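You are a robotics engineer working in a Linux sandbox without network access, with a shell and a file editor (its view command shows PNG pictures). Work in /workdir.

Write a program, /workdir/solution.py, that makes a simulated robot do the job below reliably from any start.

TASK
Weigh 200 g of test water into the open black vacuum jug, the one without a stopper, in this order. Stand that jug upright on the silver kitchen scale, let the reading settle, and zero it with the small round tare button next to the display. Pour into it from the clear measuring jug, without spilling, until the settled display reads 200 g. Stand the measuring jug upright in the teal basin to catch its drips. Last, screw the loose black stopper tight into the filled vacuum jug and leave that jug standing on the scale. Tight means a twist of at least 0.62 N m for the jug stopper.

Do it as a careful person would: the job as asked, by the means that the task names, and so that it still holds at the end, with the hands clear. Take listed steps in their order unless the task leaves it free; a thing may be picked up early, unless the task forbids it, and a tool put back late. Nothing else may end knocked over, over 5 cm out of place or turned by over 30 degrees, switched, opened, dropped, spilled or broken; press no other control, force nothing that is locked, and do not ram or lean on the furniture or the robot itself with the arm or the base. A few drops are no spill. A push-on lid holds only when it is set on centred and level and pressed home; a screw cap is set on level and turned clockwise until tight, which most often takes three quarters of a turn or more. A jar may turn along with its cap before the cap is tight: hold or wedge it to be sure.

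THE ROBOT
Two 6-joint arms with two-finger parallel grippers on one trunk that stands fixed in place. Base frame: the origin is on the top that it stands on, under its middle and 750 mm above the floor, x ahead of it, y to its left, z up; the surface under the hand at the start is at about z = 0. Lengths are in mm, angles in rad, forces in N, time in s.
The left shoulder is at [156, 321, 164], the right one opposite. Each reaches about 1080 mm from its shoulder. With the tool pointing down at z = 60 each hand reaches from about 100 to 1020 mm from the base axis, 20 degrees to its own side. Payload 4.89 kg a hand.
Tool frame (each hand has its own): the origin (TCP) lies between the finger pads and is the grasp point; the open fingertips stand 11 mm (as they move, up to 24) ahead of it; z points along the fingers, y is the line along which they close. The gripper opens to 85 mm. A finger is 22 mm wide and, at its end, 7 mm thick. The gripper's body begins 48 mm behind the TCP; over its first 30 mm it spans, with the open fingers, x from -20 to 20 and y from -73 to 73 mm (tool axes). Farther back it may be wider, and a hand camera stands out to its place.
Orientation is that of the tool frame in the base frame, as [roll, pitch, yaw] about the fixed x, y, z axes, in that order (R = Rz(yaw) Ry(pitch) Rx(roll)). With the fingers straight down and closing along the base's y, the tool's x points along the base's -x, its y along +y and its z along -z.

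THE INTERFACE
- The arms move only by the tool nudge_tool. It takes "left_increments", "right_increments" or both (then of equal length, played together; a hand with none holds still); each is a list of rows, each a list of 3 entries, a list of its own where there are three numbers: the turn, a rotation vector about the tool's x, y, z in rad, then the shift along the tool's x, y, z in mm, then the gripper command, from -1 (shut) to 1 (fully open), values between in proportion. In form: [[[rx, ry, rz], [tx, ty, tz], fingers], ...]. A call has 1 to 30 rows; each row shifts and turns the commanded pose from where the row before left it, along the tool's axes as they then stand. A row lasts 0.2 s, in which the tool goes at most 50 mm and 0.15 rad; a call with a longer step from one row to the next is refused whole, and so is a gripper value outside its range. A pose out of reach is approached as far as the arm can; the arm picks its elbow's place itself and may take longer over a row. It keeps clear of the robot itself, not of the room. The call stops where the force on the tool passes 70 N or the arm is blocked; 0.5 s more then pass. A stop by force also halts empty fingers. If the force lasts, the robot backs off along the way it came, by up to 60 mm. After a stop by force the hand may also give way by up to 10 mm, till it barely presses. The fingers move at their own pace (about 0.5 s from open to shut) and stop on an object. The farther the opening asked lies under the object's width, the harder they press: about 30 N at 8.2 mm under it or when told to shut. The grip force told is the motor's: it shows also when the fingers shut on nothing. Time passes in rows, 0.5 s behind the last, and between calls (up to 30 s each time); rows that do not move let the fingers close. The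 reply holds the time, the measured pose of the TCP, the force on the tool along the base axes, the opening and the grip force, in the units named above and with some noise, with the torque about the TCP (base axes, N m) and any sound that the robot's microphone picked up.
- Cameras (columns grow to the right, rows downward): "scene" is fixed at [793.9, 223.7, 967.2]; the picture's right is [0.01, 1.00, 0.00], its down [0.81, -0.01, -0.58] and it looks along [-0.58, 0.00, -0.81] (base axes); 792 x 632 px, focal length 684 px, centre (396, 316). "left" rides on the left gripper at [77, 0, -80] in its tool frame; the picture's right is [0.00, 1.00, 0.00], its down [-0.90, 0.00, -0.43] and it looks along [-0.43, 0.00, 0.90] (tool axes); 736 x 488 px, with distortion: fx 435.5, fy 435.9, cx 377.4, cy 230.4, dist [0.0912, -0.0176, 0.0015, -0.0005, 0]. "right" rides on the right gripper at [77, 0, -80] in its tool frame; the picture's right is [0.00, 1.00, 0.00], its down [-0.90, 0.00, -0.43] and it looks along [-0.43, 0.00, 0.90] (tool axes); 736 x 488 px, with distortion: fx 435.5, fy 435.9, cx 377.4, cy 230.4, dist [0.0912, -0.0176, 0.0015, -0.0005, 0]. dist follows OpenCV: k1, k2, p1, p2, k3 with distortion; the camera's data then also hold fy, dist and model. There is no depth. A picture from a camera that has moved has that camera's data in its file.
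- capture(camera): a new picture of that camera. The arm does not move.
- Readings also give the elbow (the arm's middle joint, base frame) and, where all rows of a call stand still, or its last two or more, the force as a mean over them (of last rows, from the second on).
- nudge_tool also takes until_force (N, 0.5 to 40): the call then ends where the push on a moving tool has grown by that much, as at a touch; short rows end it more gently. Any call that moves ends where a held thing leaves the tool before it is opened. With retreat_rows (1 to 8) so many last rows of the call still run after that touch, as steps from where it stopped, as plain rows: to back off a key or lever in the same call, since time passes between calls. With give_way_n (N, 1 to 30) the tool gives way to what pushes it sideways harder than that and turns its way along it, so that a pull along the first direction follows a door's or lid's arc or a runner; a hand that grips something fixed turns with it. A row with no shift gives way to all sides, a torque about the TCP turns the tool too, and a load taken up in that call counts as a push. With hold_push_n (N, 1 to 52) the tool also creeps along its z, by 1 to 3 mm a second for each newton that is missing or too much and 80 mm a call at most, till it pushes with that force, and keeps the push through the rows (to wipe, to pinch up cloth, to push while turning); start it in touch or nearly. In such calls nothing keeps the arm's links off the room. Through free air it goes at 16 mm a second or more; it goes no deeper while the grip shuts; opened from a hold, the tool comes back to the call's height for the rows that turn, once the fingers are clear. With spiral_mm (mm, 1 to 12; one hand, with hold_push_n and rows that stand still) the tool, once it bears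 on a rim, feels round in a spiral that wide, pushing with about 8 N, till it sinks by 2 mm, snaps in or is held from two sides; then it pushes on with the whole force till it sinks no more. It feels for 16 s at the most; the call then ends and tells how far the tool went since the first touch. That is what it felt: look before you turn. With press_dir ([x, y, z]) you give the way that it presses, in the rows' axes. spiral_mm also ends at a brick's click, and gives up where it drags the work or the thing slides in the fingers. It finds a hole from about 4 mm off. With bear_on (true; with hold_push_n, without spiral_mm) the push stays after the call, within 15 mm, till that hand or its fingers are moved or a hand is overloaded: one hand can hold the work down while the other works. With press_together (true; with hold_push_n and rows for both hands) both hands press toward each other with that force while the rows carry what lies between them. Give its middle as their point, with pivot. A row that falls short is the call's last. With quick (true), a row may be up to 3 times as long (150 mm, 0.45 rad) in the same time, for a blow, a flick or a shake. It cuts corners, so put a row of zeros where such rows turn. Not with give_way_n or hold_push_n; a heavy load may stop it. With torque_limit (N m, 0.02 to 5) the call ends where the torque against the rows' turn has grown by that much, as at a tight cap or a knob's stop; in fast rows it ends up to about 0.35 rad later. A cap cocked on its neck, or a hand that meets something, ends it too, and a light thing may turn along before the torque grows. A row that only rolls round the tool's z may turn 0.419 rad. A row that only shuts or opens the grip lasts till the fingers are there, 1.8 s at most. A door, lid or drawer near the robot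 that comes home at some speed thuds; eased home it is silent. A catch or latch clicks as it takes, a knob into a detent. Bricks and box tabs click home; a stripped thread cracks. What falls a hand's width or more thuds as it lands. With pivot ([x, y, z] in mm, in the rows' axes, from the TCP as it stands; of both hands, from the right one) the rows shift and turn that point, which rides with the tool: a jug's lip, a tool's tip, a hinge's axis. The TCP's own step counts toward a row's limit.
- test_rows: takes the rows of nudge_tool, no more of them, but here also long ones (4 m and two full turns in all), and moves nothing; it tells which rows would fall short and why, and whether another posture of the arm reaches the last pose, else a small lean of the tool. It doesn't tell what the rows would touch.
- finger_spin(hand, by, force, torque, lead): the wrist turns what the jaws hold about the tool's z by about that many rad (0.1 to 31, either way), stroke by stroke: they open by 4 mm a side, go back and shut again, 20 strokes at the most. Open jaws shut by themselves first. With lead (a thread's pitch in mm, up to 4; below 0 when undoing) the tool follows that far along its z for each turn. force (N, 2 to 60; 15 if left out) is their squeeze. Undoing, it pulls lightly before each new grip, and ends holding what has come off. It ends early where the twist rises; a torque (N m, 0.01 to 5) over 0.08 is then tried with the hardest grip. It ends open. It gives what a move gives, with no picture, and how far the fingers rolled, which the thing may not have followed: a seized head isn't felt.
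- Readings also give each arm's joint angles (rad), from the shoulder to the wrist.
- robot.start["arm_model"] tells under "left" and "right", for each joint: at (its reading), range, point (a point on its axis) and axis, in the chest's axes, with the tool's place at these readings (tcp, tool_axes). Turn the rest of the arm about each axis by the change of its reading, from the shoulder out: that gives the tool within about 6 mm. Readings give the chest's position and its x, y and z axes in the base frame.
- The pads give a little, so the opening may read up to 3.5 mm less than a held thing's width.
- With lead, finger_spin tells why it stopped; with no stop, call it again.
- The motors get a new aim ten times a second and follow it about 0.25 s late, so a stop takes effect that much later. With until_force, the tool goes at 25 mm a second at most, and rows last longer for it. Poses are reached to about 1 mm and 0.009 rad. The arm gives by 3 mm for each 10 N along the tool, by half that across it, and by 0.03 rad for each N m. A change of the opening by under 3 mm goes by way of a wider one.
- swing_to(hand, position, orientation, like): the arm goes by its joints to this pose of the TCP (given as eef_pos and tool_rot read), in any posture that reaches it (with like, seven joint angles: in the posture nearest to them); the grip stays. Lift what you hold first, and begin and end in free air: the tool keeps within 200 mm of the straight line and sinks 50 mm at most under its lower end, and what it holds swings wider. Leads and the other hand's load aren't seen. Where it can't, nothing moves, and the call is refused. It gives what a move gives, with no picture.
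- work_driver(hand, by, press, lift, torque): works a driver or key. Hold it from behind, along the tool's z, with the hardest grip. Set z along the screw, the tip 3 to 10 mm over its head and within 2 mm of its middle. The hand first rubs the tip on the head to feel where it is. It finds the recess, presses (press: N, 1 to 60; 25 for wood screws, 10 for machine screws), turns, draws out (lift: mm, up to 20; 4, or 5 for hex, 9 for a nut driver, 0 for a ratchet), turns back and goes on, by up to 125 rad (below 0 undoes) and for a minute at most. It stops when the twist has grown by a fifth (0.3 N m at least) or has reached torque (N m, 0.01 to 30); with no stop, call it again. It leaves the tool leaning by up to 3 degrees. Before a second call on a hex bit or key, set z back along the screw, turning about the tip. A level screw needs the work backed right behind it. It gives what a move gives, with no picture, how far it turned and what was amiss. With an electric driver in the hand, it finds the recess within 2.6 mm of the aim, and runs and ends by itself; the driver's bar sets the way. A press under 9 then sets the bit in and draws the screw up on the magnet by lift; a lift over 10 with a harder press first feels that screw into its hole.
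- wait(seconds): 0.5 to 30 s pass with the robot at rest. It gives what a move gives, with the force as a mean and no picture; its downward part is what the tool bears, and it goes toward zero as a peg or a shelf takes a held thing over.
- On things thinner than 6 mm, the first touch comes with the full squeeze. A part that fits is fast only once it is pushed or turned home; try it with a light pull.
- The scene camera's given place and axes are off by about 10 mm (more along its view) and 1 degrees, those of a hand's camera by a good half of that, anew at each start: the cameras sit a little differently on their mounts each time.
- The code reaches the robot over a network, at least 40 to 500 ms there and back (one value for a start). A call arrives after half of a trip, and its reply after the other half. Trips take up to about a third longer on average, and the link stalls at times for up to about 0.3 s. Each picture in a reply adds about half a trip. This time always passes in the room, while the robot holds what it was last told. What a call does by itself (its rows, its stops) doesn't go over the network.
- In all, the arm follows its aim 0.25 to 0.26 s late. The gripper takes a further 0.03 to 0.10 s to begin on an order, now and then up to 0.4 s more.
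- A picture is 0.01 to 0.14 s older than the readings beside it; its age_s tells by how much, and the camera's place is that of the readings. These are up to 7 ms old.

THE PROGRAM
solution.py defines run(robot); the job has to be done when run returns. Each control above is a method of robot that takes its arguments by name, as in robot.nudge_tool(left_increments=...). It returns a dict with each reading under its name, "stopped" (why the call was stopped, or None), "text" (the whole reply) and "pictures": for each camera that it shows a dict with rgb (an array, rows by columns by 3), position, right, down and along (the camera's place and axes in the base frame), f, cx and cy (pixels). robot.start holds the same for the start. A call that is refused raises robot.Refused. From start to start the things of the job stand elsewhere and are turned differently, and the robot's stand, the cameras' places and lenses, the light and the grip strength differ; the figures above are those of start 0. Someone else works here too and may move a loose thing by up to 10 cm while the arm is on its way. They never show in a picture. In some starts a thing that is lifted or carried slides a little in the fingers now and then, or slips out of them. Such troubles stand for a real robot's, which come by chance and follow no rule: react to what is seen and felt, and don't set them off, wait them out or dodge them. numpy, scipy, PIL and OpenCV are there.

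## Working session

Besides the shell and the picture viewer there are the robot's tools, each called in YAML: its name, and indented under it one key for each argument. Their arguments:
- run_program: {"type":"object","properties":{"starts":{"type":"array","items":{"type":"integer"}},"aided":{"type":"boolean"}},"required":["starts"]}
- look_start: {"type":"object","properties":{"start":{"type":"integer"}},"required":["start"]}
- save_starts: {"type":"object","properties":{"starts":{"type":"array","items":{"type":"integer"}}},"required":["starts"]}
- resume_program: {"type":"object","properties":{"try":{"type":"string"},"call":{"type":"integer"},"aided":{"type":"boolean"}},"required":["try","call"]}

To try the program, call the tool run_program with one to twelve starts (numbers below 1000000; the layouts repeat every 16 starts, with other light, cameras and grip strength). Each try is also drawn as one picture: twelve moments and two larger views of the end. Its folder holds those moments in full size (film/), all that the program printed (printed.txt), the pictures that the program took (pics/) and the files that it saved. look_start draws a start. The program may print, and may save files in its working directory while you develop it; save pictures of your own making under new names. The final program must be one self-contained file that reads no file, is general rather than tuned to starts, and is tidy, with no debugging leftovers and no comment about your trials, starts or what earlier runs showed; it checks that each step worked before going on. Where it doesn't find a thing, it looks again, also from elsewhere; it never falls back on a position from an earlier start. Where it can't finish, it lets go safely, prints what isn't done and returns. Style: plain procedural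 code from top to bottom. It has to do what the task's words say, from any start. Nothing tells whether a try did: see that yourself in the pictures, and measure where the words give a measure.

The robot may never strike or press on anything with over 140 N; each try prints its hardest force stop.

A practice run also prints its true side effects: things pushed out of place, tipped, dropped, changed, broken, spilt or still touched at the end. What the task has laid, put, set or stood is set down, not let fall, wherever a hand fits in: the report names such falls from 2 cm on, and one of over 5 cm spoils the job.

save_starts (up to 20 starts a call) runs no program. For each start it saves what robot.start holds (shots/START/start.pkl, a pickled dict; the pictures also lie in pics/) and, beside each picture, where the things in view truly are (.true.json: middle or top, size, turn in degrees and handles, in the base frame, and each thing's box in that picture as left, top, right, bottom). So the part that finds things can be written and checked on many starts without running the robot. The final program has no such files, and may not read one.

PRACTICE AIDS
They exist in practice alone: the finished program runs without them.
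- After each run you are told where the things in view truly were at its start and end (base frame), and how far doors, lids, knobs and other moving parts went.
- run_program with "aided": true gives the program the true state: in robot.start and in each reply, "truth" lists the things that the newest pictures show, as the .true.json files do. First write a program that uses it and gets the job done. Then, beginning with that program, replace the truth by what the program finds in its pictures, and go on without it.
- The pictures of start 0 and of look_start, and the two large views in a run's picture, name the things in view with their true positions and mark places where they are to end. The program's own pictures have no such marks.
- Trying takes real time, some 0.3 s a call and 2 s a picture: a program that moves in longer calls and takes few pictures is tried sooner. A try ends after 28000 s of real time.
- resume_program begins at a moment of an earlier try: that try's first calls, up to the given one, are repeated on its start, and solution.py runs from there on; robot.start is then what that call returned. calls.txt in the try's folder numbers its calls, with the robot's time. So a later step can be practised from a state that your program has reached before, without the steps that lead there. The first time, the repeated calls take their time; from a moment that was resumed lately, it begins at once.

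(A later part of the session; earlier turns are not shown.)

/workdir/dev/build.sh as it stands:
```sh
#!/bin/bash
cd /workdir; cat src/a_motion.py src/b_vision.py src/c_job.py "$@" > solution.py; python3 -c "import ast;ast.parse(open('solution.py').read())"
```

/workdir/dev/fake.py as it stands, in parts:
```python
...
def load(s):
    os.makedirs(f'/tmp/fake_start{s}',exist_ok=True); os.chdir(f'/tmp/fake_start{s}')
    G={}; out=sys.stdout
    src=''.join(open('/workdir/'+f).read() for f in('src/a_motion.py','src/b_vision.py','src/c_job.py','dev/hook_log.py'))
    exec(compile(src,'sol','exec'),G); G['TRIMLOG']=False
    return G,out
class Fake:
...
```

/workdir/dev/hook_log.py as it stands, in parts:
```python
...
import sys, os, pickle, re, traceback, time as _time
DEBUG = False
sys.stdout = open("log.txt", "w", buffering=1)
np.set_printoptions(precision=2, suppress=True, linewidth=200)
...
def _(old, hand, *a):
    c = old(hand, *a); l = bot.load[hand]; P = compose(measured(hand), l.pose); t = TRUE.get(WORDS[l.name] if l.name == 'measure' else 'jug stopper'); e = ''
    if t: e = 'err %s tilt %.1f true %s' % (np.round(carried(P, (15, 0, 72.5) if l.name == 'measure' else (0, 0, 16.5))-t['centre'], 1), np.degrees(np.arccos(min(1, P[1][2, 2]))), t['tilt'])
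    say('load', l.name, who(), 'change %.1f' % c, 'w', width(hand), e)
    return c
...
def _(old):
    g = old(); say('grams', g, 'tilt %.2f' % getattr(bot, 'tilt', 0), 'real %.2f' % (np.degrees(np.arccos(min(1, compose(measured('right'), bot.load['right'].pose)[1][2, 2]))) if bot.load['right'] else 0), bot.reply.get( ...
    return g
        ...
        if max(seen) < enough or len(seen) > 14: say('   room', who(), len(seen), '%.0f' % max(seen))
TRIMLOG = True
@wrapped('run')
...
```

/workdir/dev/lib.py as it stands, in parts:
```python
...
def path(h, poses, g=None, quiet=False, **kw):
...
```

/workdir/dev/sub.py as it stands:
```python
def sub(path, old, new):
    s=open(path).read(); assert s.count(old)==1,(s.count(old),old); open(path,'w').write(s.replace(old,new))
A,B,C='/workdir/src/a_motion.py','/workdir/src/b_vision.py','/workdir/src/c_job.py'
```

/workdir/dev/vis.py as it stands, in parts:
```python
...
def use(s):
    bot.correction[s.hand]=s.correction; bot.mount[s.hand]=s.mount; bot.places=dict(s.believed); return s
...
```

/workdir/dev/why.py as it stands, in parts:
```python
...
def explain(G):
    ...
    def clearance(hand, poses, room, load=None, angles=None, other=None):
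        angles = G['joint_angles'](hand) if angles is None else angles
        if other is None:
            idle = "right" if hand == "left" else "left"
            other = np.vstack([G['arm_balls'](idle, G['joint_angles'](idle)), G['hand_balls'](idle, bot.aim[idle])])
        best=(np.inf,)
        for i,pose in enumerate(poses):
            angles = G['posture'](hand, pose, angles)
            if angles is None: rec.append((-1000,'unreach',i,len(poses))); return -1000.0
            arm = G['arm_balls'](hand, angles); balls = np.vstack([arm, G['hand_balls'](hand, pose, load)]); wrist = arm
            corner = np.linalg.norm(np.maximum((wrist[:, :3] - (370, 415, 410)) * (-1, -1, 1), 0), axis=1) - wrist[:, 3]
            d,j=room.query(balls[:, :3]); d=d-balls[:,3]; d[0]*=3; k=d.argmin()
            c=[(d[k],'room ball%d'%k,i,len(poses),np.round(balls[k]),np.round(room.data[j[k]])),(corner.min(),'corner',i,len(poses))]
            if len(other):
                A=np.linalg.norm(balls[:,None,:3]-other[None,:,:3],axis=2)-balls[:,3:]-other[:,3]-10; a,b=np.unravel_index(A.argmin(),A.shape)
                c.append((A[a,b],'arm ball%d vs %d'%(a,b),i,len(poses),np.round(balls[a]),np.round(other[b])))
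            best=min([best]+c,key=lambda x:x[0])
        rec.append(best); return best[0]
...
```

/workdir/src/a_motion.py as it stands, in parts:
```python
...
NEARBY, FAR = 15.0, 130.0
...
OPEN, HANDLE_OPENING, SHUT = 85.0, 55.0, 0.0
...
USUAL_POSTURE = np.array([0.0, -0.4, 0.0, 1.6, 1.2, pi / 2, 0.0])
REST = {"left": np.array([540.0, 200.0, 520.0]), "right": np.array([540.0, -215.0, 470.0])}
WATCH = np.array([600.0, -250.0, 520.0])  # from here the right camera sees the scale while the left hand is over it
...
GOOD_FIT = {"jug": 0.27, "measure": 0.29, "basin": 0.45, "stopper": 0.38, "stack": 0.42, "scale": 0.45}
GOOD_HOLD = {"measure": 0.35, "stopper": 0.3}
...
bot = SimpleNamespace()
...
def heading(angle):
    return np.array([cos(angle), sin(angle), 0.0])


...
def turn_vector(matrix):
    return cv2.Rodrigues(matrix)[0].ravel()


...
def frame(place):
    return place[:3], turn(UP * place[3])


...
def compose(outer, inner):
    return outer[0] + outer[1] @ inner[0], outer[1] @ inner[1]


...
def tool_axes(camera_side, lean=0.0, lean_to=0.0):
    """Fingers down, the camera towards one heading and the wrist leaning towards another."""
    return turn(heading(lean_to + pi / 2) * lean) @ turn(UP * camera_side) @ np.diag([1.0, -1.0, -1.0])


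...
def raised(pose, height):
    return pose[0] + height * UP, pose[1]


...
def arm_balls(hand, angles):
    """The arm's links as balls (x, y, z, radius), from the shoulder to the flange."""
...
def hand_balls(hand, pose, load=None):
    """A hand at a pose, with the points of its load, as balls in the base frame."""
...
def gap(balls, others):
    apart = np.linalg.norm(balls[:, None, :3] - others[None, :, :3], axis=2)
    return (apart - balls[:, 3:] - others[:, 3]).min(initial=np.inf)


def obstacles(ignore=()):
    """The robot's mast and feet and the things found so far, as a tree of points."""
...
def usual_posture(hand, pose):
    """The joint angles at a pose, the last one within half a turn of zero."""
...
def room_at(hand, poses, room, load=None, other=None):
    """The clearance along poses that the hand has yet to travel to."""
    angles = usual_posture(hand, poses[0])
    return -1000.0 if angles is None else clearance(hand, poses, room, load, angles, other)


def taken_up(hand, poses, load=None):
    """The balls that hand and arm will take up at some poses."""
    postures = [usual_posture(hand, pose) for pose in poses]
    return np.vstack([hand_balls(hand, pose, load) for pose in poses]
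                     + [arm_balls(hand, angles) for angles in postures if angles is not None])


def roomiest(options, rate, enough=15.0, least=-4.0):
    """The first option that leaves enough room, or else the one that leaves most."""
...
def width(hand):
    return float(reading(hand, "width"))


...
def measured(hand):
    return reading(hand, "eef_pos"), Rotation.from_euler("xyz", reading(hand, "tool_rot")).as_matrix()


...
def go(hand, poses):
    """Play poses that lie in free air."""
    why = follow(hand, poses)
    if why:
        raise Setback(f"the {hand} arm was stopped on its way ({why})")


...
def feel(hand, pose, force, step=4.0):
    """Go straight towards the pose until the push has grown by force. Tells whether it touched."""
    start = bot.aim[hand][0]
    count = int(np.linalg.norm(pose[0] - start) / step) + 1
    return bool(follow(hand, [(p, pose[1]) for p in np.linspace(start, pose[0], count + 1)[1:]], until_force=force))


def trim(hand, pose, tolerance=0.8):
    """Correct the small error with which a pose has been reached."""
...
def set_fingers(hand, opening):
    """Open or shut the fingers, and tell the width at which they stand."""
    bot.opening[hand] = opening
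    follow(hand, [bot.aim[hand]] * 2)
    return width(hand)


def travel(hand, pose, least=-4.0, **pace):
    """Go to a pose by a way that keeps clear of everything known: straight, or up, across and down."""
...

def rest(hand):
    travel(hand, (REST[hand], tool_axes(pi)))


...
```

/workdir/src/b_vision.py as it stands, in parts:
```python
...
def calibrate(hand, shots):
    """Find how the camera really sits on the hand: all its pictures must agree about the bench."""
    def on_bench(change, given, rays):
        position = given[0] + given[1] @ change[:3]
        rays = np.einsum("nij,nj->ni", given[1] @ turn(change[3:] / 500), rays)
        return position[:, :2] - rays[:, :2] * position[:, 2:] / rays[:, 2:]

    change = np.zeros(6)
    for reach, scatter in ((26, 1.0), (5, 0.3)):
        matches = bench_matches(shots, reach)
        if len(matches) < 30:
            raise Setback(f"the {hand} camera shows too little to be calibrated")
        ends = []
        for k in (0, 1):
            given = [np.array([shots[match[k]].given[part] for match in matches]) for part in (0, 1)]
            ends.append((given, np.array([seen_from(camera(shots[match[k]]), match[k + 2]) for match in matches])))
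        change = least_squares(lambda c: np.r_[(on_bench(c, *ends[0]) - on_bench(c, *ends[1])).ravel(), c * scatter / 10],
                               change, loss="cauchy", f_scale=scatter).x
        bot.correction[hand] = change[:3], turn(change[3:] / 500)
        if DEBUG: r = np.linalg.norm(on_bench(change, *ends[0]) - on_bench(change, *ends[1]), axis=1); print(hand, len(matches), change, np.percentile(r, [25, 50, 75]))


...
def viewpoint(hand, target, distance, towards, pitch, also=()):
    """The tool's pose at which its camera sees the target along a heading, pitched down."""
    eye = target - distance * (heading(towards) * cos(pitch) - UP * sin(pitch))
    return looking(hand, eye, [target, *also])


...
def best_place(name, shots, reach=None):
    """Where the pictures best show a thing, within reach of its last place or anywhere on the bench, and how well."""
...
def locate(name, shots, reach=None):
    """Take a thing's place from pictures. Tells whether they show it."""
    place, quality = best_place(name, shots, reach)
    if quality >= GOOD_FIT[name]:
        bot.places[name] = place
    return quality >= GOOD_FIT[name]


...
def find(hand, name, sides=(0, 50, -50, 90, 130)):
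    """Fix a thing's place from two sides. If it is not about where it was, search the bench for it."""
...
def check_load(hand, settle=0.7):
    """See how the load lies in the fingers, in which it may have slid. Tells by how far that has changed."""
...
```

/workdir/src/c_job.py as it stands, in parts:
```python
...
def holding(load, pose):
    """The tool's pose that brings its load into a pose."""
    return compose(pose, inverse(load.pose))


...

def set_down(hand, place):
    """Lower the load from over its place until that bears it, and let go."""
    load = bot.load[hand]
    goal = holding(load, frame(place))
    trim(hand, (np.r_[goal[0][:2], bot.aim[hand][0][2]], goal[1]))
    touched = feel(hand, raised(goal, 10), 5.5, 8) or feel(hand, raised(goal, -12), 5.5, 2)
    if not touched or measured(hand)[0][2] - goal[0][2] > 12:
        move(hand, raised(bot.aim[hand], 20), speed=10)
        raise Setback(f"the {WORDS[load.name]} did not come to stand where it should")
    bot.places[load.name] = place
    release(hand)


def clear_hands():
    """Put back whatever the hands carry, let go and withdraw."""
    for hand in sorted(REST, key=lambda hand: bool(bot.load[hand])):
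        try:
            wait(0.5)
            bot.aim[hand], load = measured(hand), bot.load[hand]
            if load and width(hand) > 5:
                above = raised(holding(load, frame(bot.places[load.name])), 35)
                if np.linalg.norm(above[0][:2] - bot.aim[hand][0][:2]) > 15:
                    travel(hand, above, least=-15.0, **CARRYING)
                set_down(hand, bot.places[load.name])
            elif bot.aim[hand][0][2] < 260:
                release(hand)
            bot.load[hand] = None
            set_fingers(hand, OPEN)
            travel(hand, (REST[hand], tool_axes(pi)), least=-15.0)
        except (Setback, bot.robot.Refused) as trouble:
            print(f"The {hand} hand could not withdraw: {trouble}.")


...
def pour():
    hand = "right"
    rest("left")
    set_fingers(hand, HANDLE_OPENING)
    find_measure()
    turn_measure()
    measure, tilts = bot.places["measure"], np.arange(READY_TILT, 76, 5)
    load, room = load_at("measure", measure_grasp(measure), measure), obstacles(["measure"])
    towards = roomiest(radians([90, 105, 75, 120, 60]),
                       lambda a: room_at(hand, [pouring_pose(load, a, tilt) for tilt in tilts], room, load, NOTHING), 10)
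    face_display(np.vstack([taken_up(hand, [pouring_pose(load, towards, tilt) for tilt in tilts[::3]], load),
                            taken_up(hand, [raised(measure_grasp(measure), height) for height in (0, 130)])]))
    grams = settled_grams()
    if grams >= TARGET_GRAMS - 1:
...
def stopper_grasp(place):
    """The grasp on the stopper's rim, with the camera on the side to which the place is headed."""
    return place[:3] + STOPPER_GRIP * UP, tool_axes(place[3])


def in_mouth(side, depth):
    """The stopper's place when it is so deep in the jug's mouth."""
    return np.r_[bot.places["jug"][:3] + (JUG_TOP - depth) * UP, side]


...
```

```bash
cd /workdir; sed -i 's/-other\[:,3\]-10;/-other[:,3]-15;/' dev/why.py; (python3 dev/why.py 1 15 > /tmp/f1.txt 2>&1 & python3 dev/why.py 12 14 8 > /tmp/f2.txt 2>&1; wait); cat /tmp/f1.txt /tmp/f2.txt | cut -c1-220
```

```text
== 1 {'jug': [199.0, 203.0, 18.0, 0.0], 'measure': [396.0, 192.0, 4.0, -1.6], 'basin': [396.0, 180.0, 0.0, 0.0], 'stopper': [186.0, 40.0, 0.0, 3.7], 'stack': [176.0, -100.0, 0.0, 0.0], 'scale': [109.0, 148.0, 0.0, 0.0]}
WHY travel<try_travel -59 room ball0 12 13 [151. 316. 164.  85.] [205. 350. 150.]
WHY travel<try_travel -92 room ball0 14 16 [159. 324. 164.  85.] [205. 350. 150.]
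WHY travel<try_travel 2 arm ball27 vs 7 20 21 [199. 171. 514.  50.] [ 89. 275. 532.  85.]
WHY travel<try_travel 13 arm ball27 vs 7 24 25 [219. 179. 514.  50.] [ 89. 275. 532.  85.]
WHY travel<try_travel -33 arm ball39 vs 5 9 11 [138. 217. 436.  21.] [ 74. 277. 427.  85.]
WHY travel<try_travel -48 arm ball31 vs 6 14 15 [ 84. 203. 472.  21.] [ 81. 276. 480.  85.]
WHY travel<try_travel 10 arm ball27 vs 7 7 8 [231. 203. 514.  50.] [ 89. 275. 532.  85.]
WHY insert_stopper -7 arm ball27 vs 6 0 2 [199. 203. 442.  50.] [ 81. 276. 480.  85.]
Trying to set the stopper into the vacuum jug: there is no room for the hand.

== 15 {'jug': [168.0, 203.0, 18.0, 0.0], 'measure': [383.0, 232.0, 4.0, -1.6], 'basin': [383.0, 220.0, 0.0, 0.0], 'stopper': [155.0, 40.0, 0.0, 0.0], 'stack': [145.0, -100.0, 0.0, 0.0], 'scale': [78.0, 148.0, 0.0, 0.0]}
WHY zero_scale 14 room ball39 6 7 [ 71. 186. 109.  21.] [106. 192. 111.]
WHY travel<try_travel -19 arm ball27 vs 7 20 21 [168. 171. 514.  50.] [ 89. 275. 532.  85.]
WHY travel<try_travel -11 arm ball27 vs 7 24 25 [188. 179. 514.  50.] [ 89. 275. 532.  85.]
WHY travel<try_travel -51 arm ball39 vs 5 15 16 [107. 217. 436.  21.] [ 74. 277. 427.  85.]
WHY travel<try_travel -62 arm ball27 vs 7 10 12 [136. 203. 514.  50.] [ 89. 275. 532.  85.]
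WHY travel<try_travel -17 arm ball27 vs 7 29 31 [200. 203. 514.  50.] [ 89. 275. 532.  85.]
WHY travel<try_travel -19 arm ball27 vs 7 21 22 [168. 171. 514.  50.] [ 89. 275. 532.  85.]
WHY travel<try_travel -11 arm ball27 vs 7 21 22 [188. 179. 514.  50.] [ 89. 275. 532.  85.]
WHY travel<try_travel -51 arm ball39 vs 5 15 17 [107. 217. 436.  21.] [ 74. 277. 427.  85.]
WHY travel<try_travel -62 arm ball27 vs 7 11 13 [136. 203. 514.  50.] [ 89. 275. 532.  85.]
WHY travel<try_travel -17 arm ball27 vs 7 30 32 [200. 203. 514.  50.] [ 89. 275. 532.  85.]
Trying to set the stopper into the vacuum jug: the vacuum jug is not to be seen.

== 12 {'jug': [189.0, 203.0, 18.0, 0.0], 'measure': [386.0, 192.0, 4.0, -1.6], 'basin': [386.0, 180.0, 0.0, 0.0], 'stopper': [176.0, 40.0, 0.0, 0.0], 'stack': [166.0, -100.0, 0.0, 0.0], 'scale': [99.0, 148.0, 0.0, 0.0]}
WHY travel<try_travel -4 arm ball27 vs 7 20 21 [190. 171. 514.  50.] [ 89. 275. 532.  85.]
WHY travel<try_travel 5 arm ball27 vs 7 24 25 [210. 179. 514.  50.] [ 89. 275. 532.  85.]
WHY travel<try_travel -38 arm ball39 vs 5 17 19 [128. 216. 436.  21.] [ 74. 278. 427.  85.]
WHY travel<try_travel -49 arm ball27 vs 7 10 12 [157. 202. 514.  50.] [ 89. 275. 532.  85.]
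WHY travel<try_travel 1 arm ball27 vs 7 29 31 [221. 204. 514.  50.] [ 89. 275. 532.  85.]
WHY travel<try_travel -4 arm ball27 vs 7 21 22 [190. 171. 514.  50.] [ 89. 275. 532.  85.]
WHY travel<try_travel 5 arm ball27 vs 7 21 22 [210. 179. 514.  50.] [ 89. 275. 532.  85.]
WHY travel<try_travel -38 arm ball39 vs 5 12 13 [128. 216. 436.  21.] [ 74. 278. 427.  85.]
WHY travel<try_travel -49 arm ball27 vs 7 8 9 [157. 202. 514.  50.] [ 89. 275. 532.  85.]
WHY travel<try_travel 1 arm ball27 vs 7 30 32 [221. 203. 514.  50.] [ 89. 275. 532.  85.]
Trying to set the stopper into the vacuum jug: the vacuum jug is not to be seen.

== 14 {'jug': [235.0, -47.0, 18.0, 0.0], 'measure': [432.0, -58.0, 4.0, -1.6], 'basin': [432.0, -70.0, 0.0, 0.0], 'stopper': [235.0, -47.0, 202.5, 5.1], 'stack': [212.0, -350.0, 0.0, 0.0], 'scale': [145.0, -102.0, 0.0, 0
WHY travel<try_travel 11 arm ball31 vs 4 5 7 [ 128. -171.  383.   21.] [  56. -281.  376.   85.]
WHY zero_scale 9 room ball39 6 7 [144. -66. 111.  21.] [173. -58. 111.]
WHY travel<zero_scale 9 arm ball35 vs 6 11 12 [ 138. -151.  468.   40.] [  64. -280.  482.   85.]
WHY travel<face_display 12 arm ball35 vs 6 0 13 [ 141. -149.  473.   40.] [  64. -280.  482.   85.]

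== 8 {'jug': [223.0, 53.0, 18.0, 0.0], 'measure': [420.0, 42.0, 4.0, -1.6], 'basin': [420.0, 30.0, 0.0, 0.0], 'stopper': [223.0, 53.0, 202.5, 5.1], 'stack': [200.0, -250.0, 0.0, 0.0], 'scale': [133.0, -2.0, 0.0, 0.0]}
WHY zero_scale 10 room ball29 6 7 [158.  -9. 138.  21.] [180.  12. 134.]
```

```bash
cd /workdir; cat > /tmp/t.py <<'E'
import sys; sys.path.insert(0,'/workdir/dev')
from fake import *
from itertools import product
G,out=load(15); F=Fake(G,15); sys.stdout=out; G['Spy'](F); G['connect'](F); g=type('N',(),{k:staticmethod(v) if callable(v) else v for k,v in G.items() if not k.startswith('__')}); bot=G['bot']
R=np.radians
jug=np.array([168,203,18,0.])
ins=np.vstack([g.taken_up('right',[(jug[:3]+[0,0,232+h],g.tool_axes(R(270))) for h in (-12,50)])])
views=g.taken_up('right',[g.viewpoint('right',jug[:3]+[0,0,190],270,R(s),R(66)) for s in (90,130)])
res=[]
for x,y,z in product(range(260,620,60),range(100,420,50),(520,600,680,760)):
    p=(np.array([x,y,z],float),g.tool_axes(np.pi)); q=g.usual_posture('left',p)
    if q is None or q[0]<R(8): continue
    B=np.vstack([g.arm_balls('left',q),g.hand_balls('left',p)])
    res.append((round(min(g.gap(B,ins),g.gap(B,views))),round(g.gap(B,ins)),x,y,z,np.round(np.degrees(q[[0,1,3]])).tolist()))
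for z in (520,600,680,760): print(*sorted([r for r in res if r[4]==z],reverse=True)[:5],sep='\n')
print('right')
tare=g.taken_up('left',[(np.array([140,-125,h],float),g.tool_axes(R(a),R(12),R(230))) for h in (100,280) for a in (190,230)])
res=[]
for x,y,z in product(range(260,620,60),range(-320,-60,40),(470,550,630)):
    p=(np.array([x,y,z],float),g.tool_axes(np.pi)); q=g.usual_posture('right',p)
    if q is None or q[0]<R(8): continue
    B=np.vstack([g.arm_balls('right',q),g.hand_balls('right',p)])
    res.append((round(g.gap(B,tare)),x,y,z,np.round(np.degrees(q[[0,1,3]])).tolist()))
for z in (470,550,630): print(*sorted([r for r in res if r[3]==z],reverse=True)[:5],sep='\n')
E
python3 /tmp/t.py
```

```text
(39, 39, 380, 200, 520, [14.0, -11.0, 74.0])
(29, 29, 440, 150, 520, [19.0, -1.0, 64.0])
(28, 35, 380, 150, 520, [21.0, -7.0, 70.0])
(25, 26, 440, 100, 520, [24.0, 4.0, 60.0])
(23, 23, 440, 200, 520, [12.0, -4.0, 68.0])
(43, 44, 320, 200, 600, [17.0, -11.0, 59.0])
(34, 34, 380, 150, 600, [21.0, -0.0, 50.0])
(30, 40, 260, 250, 600, [10.0, -20.0, 65.0])
(28, 28, 380, 200, 600, [14.0, -5.0, 54.0])
(28, 28, 260, 200, 600, [21.0, -16.0, 63.0])
(43, 43, 260, 200, 680, [21.0, -5.0, 37.0])
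(26, 26, 260, 250, 680, [10.0, -10.0, 40.0])
(20, 20, 320, 200, 680, [17.0, 1.0, 31.0])
(18, 18, 320, 150, 680, [25.0, 6.0, 25.0])
(11, 52, 260, 150, 680, [30.0, 0.0, 32.0])

right
(25, 380, -80, 470, [30.0, -3.0, 75.0])
(15, 320, -120, 470, [29.0, -13.0, 83.0])
(14, 380, -120, 470, [25.0, -7.0, 78.0])
(11, 320, -160, 470, [24.0, -17.0, 86.0])
(8, 440, -80, 470, [27.0, 3.0, 69.0])
(35, 320, -80, 550, [34.0, -4.0, 62.0])
(23, 320, -120, 550, [29.0, -8.0, 66.0])
(21, 260, -160, 550, [28.0, -17.0, 73.0])
(19, 380, -80, 550, [30.0, 2.0, 57.0])
(14, 380, -120, 550, [25.0, -2.0, 61.0])
(37, 260, -80, 630, [40.0, -0.0, 44.0])
(35, 260, -120, 630, [34.0, -5.0, 48.0])
(22, 320, -120, 630, [29.0, 0.0, 43.0])
(21, 260, -160, 630, [28.0, -9.0, 52.0])
(17, 320, -80, 630, [34.0, 5.0, 38.0])
```

```bash
cd /workdir; sed -i 's/REST = {"left": np.array(\[540.0, 200.0, 520.0\])/REST = {"left": np.array([380.0, 210.0, 520.0])/' src/a_motion.py; cat > dev/fakeall.sh <<'E'
cd /workdir; (python3 dev/fake.py 0 1 2 3 4 5 6 7 > /tmp/f1.txt 2>&1 &  python3 dev/fake.py 8 9 10 11 12 13 14 15 > /tmp/f2.txt 2>&1; wait); cat /tmp/f1.txt /tmp/f2.txt | cut -c1-620
E
bash dev/fakeall.sh
```

```text
== 0 7s zero_scale 41 21 | tt<find 14 -13 | tt<find 14 -28 | tt<find 14 -3 | tt<find 14 -3 | tt<find 14 -36 | tt<find 10 7 | tt<find 10 -4 | tt<find 10 13 | tt<find 10 9 | tt<find 14 13 | The job is done. | 216 437s end TIGHT {}
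== 1 6s tt<find 12 -59 | tt<find 12 -92 | zero_scale 57 18 | tt<find 14 -4 | tt<find 14 -16 | tt<find 14 15 | The job is done. | 207 413s end TIGHT {('stand_jug_on_scale', 'l', 'jug'): (9, 0)}
== 2 5s zero_scale 60 14 | The job is done. | 221 441s end TIGHT {('zero_scale', 'l', 'jug'): (10, 20), ('pour', 'r', 'stack'): (10, 0)}
== 3 7s tt<stand_jug_on_scale 8 12 | travel<rest<zero_scale 8 11 | zero_scale 60 7 | The job is done. | 223 464s end TIGHT {('survey', 'l', 'jug'): (12, 0), ('stand_jug_on_scale', 'r', 'stack'): (6, 0), ('zero_scale', 'r', 'stack'): (6, 0), ('zero_scale', 'l', 'jug'): (7, 20), ('pour', 'r', 'stack'): (9, 0)}
== 4 6s zero_scale 41 16 | tt<find 14 -8 | tt<find 14 -19 | tt<find 14 8 | tt<find 10 2 | ONE VIEW jug | The job is done. | 208 421s end TIGHT {('survey', 'l', 'jug'): (6, 0), ('zero_scale', 'l', 'jug'): (11, 20)}
== 5 7s tt<find 12 -38 | tt<find 12 -76 | zero_scale 59 18 | The job is done. | 212 441s end TIGHT {('stand_jug_on_scale', 'l', 'jug'): (9, 0)}
== 6 7s plan_jug_move<stand_jug_on_scale 25 13 | zero_scale 60 14 | The job is done. | 210 430s end TIGHT {}
== 7 8s plan_jug_move<stand_jug_on_scale 61 22 | zero_scale 60 14 | The job is done. | 221 443s end TIGHT {('zero_scale', 'l', 'jug'): (11, 20)}
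== 8 6s SWING [ 74. 815. 545.] | SWING [-83. 596. 624.] | SWING [-53. 346. 644.] | SWING [137. 192. 607.] | SWING [380. 210. 520.] | zero_scale 60 10 | The job is done. | 227 463s end TIGHT {('zero_scale', 'l', 'jug'): (4, 20)}
== 9 5s zero_scale 41 21 | tt<find 14 -1 | tt<find 14 -22 | tt<find 14 10 | The job is done. | 210 423s end TIGHT {}
== 10 4s zero_scale 44 18 | The job is done. | 207 413s end TIGHT {}
== 11 9s tt<find 12 -13 | tt<find 12 -81 | travel<stand_jug_on_scale 14 10 | travel<rest<zero_scale 8 15 | zero_scale 60 7 | travel<turn_measure<pour 14 12 | The job is done. | 223 463s end TIGHT {('stand_jug_on_scale', 'r', 'stack'): (7, 0), ('stand_jug_on_scale', 'l', 'jug'): (5, 0), ('zero_scale', 'r', 'stack'): (7, 0), ('zero_scale', 'l', 'jug'): (7, 20), ('pour', 'r', 'stack'): (6, 0)}
== 12 11s plan_jug_move<stand_jug_on_scale 73 14 | zero_scale 57 18 | tt<find 14 1 | tt<find 14 -11 | tt<find 14 14 | The job is done. | 209 432s end TIGHT {}
== 13 7s tt<find 12 13 | zero_scale 60 12 | travel<turn_measure<pour 14 6 | travel<pour 14 15 | The job is done. | 225 471s end TIGHT {('survey', 'r', 'stack'): (11, 0), ('zero_scale', 'l', 'jug'): (4, 20), ('pour', 'r', 'stack'): (5, 0)}
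== 14 7s tt<find 12 11 | zero_scale 60 9 | travel<zero_scale 14 9 | travel<face_display<zero_scale 14 12 | The job is done. | 222 450s end TIGHT {('zero_scale', 'l', 'jug'): (3, 20), ('pour', 'r', 'stack'): (9, 0)}
== 15 18s plan_jug_move<stand_jug_on_scale 289 23 | zero_scale 60 14 | tt<find 14 4 | tt<find 14 -4 | tt<find 10 10 | tt<find 14 5 | tt<find 14 9 | travel<take_stopper<insert_stopper 14 13 | The job is done. | 210 440s end TIGHT {('stand_jug_on_scale', 'l', 'jug'): (6, 0), ('zero_scale', 'l', 'jug'): (7, 0), ('insert_stopper', 'r', 'mast'): (10, 24)}
```

```bash
cd /workdir; sed -i 's/REST = {"left": np.array(\[380.0, 210.0, 520.0\])/REST = {"left": np.array([540.0, 200.0, 520.0])/' src/a_motion.py; cat > /tmp/e.py <<'E'
exec(open('/workdir/dev/sub.py').read())
sub(A,'''def rest(hand):
    travel(hand, (REST[hand], tool_axes(pi)))
''','''def rest(hand, other=None):
    """Withdraw a hand; if the balls that the other arm will take up are given, so as to leave room for them."""
    room, options = obstacles(), [(REST[hand] - (back, 0, 0), tool_axes(pi)) for back in (0, 80, 160)]
    travel(hand, options[0] if other is None else roomiest(options, lambda pose: room_at(hand, [pose], room, other=other), 20))
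''')
sub(C,'''    rest("left")
    set_fingers(hand, OPEN)
    find(hand, "jug", (90, 130, 45, 0, 180))
''','''    set_fingers(hand, OPEN)
    rest("left", taken_up(hand, [stopper_grasp(in_mouth(radians(270), depth)) for depth in (0, -90)]))
    find(hand, "jug", (90, 130, 45, 0, 180))
''')
sub(C,'''def set_down(hand, place):
    """Lower the load from over its place until that bears it, and let go."""
    load = bot.load[hand]
    goal = holding(load, frame(place))
    trim(hand, (np.r_[goal[0][:2], bot.aim[hand][0][2]], goal[1]))
    touched = feel(hand, raised(goal, 10), 5.5, 8) or feel(hand, raised(goal, -12), 5.5, 2)
    if not touched or measured(hand)[0][2] - goal[0][2] > 12:
''','''def set_down(hand, place, slack=14.0):
    """Lower the load from over its place until that bears it, and let go if this is within the slack of its height."""
    load = bot.load[hand]
    goal = holding(load, frame(place))
    trim(hand, raised(goal, max(compose(bot.aim[hand], load.pose)[0][2] - place[2], 12)))
    _ = feel(hand, raised(goal, 10), 5.5, 8) or feel(hand, raised(goal, -16), 5.5, 2)
    if abs(measured(hand)[0][2] - goal[0][2]) > slack:
''')
sub(C,'''    _ = feel(hand, raised(goal, 10), 5.5, 8) or feel(hand, raised(goal, -16), 5.5, 2)
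''','''    if not feel(hand, raised(goal, 10), 5.5, 8):
        feel(hand, raised(goal, -slack - 3 if slack < 20 else -20), 5.5, 2)
''')
sub(C,"raised(goal, -slack - 3 if slack < 20 else -20)","raised(goal, -18)")
sub(C,'''                set_down(hand, bot.places[load.name])
''','''                if load.name in GOOD_HOLD:
                    with suppress(Setback):
                        check_load(hand)
                set_down(hand, bot.places[load.name], np.inf)
''')
E
python3 /tmp/e.py; bash dev/fakeall.sh | cut -c1-420
```

```text
== 0 4s zero_scale 41 21 | The job is done. | 208 424s end TIGHT {}
== 1 6s tt<find 12 -59 | tt<find 12 -92 | zero_scale 57 18 | The job is done. | 208 426s end TIGHT {('stand_jug_on_scale', 'l', 'jug'): (9, 0)}
== 2 7s zero_scale 60 14 | The job is done. | 221 446s end TIGHT {('zero_scale', 'l', 'jug'): (10, 20), ('pour', 'r', 'stack'): (10, 0)}
== 3 8s tt<stand_jug_on_scale 8 12 | travel<rest<zero_scale 8 11 | zero_scale 60 7 | The job is done. | 223 471s end TIGHT {('survey', 'l', 'jug'): (12, 0), ('stand_jug_on_scale', 'r', 'stack'): (6, 0), ('zero_scale', 'r', 'stack'): (6, 0), ('zero_scale', 'l', 'jug'): (7, 20), ('pour', 'r', 'stack'): (9, 0)}
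== 4 6s zero_scale 41 16 | The job is done. | 211 438s end TIGHT {('survey', 'l', 'jug'): (6, 0), ('zero_scale', 'l', 'jug'): (11, 20)}
== 5 7s tt<find 12 -38 | tt<find 12 -76 | zero_scale 59 18 | The job is done. | 212 448s end TIGHT {('stand_jug_on_scale', 'l', 'jug'): (9, 0)}
== 6 7s plan_jug_move<stand_jug_on_scale 25 13 | zero_scale 60 14 | The job is done. | 210 436s end TIGHT {}
== 7 7s plan_jug_move<stand_jug_on_scale 61 22 | zero_scale 60 14 | The job is done. | 221 449s end TIGHT {('zero_scale', 'l', 'jug'): (11, 20)}
== 8 6s SWING [ 63. 796. 569.] | SWING [-83. 545. 662.] | SWING [ -9. 270. 683.] | SWING [243. 126. 633.] | SWING [540. 200. 520.] | zero_scale 60 10 | The job is done. | 227 468s end TIGHT {('zero_scale', 'l', 'jug'): (4, 20)}
== 9 5s zero_scale 41 21 | The job is done. | 210 432s end TIGHT {}
== 10 6s zero_scale 44 18 | The job is done. | 207 420s end TIGHT {}
== 11 10s tt<find 12 -13 | tt<find 12 -81 | travel<stand_jug_on_scale 14 10 | travel<rest<zero_scale 8 15 | zero_scale 60 7 | travel<turn_measure<pour 14 12 | The job is done. | 223 470s end TIGHT {('stand_jug_on_scale', 'r', 'stack'): (7, 0), ('stand_jug_on_scale', 'l', 'jug'): (5, 0), ('zero_scale', 'r', 'stack'): (7, 0), ('zero_scale', 'l', 'jug'): (7, 20), ('pour', 'r', 'stack'): (6, 0)}
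== 12 10s plan_jug_move<stand_jug_on_scale 73 14 | zero_scale 57 18 | tt<find 14 -3 | tt<find 14 -12 | tt<find 14 14 | The job is done. | 209 438s end TIGHT {}
== 13 9s tt<find 12 13 | zero_scale 60 12 | travel<turn_measure<pour 14 6 | travel<pour 14 15 | The job is done. | 225 477s end TIGHT {('survey', 'r', 'stack'): (11, 0), ('zero_scale', 'l', 'jug'): (4, 20), ('pour', 'r', 'stack'): (5, 0)}
== 14 7s tt<find 12 11 | zero_scale 60 9 | travel<zero_scale 14 9 | travel<face_display<zero_scale 14 12 | The job is done. | 222 455s end TIGHT {('zero_scale', 'l', 'jug'): (3, 20), ('pour', 'r', 'stack'): (9, 0)}
== 15 15s plan_jug_move<stand_jug_on_scale 289 23 | zero_scale 60 14 | tt<find 14 2 | tt<find 14 -5 | tt<find 10 11 | tt<find 14 5 | tt<find 14 9 | travel<take_stopper<insert_stopper 14 13 | The job is done. | 210 446s end TIGHT {('stand_jug_on_scale', 'l', 'jug'): (6, 0), ('zero_scale', 'l', 'jug'): (7, 0), ('insert_stopper', 'r', 'mast'): (10, 24)}
```

```bash
cd /workdir; cat > dev/t_chance.py <<'E'
exec(open('/workdir/dev/vis.py').read())
import re
rng=np.random.default_rng(0); R={}
for a in sys.argv[1:]:
  for run in sorted(glob.glob('/workdir/runs/'+a.split('/')[0])):
    for s in load(os.path.basename(run),a.split('/')[1]):
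        name=s.file[:-4].split('_')[-1]; use(s); p0=s.believed[name].copy(); key=(name,s.hand,s.load.name if s.load else '')
        q0=best_place(name,[s],NEARBY)[1]; Q=[]
        for k in range(3):
            bot.places[name]=p0+np.r_[heading(rng.uniform(0,7))*rng.uniform(25,100),rng.uniform(-.3,.3)]
            Q.append(best_place(name,[s],NEARBY)[1])
        R.setdefault(key,[[],[]]); R[key][0].append(q0); R[key][1]+=Q
for k,(a,b) in R.items(): print(k,len(a),'true',np.percentile(a,[0,20,50,100]),'chance',np.percentile(b,[50,90,97,100]))
E
python3 dev/t_chance.py '014*/s*confirm*'
```

```text
('jug', 'left', '') 33 true [0.14 0.26 0.38 0.43] chance [0.12 0.21 0.3  0.33]
('scale', 'left', 'jug') 20 true [0.07 0.1  0.38 0.69] chance [0.06 0.15 0.22 0.26]
('scale', 'left', '') 12 true [0.51 0.56 0.57 0.6 ] chance [0.15 0.25 0.27 0.28]
('measure', 'right', '') 21 true [0.34 0.39 0.45 0.52] chance [0.12 0.19 0.39 0.42]
('measure', 'right', 'measure') 4 true [0.46 0.47 0.48 0.55] chance [0.11 0.11 0.11 0.12]
```

```bash
cd /workdir; cat > /tmp/e.py <<'E'
exec(open('/workdir/dev/sub.py').read())
sub(B,'''    if quality >= GOOD_FIT[name]:
        bot.places[name] = place
    return quality >= GOOD_FIT[name]
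''','''    seen = quality >= GOOD_FIT[name] * (0.85 if reach == NEARBY else 1)
    if seen:
        bot.places[name] = place
    return seen
''')
sub(B,'''        if DEBUG: r = np.linalg.norm(on_bench(change, *ends[0]) - on_bench(change, *ends[1]), axis=1); print(hand, len(matches), change, np.percentile(r, [25, 50, 75]))
''','')
H='/workdir/dev/hook_log.py'
sub(H,'DEBUG = False\n','DEBUG = True\nbot.ocr = []; bot.q = (0, 0, (np.zeros(3), np.eye(3)))\n')
sub(H,"'change %.1f' % c, 'w', width(hand), e)","'change %.1f' % c, 'q %.2f' % bot.q[0], np.round(bot.q[2][0], 1), '%.1f' % np.degrees(turn_vector(bot.q[2][1])[1]), 'w', width(hand), e)")
sub(H,"bot.reply.get('right_mean force'))","'ocr', np.round(bot.ocr[-1][1:], 2) if bot.ocr else '')")
sub(H,"TRIMLOG = True","TRIMLOG = False")
E
python3 /tmp/e.py; dev/build.sh dev/hook_log.py; rm -rf runs/014_*/pics runs/009*/pics/*.png; df -h /workdir | tail -1
```

```text
/dev/vda        252G  2.1G   80G   3% /
```

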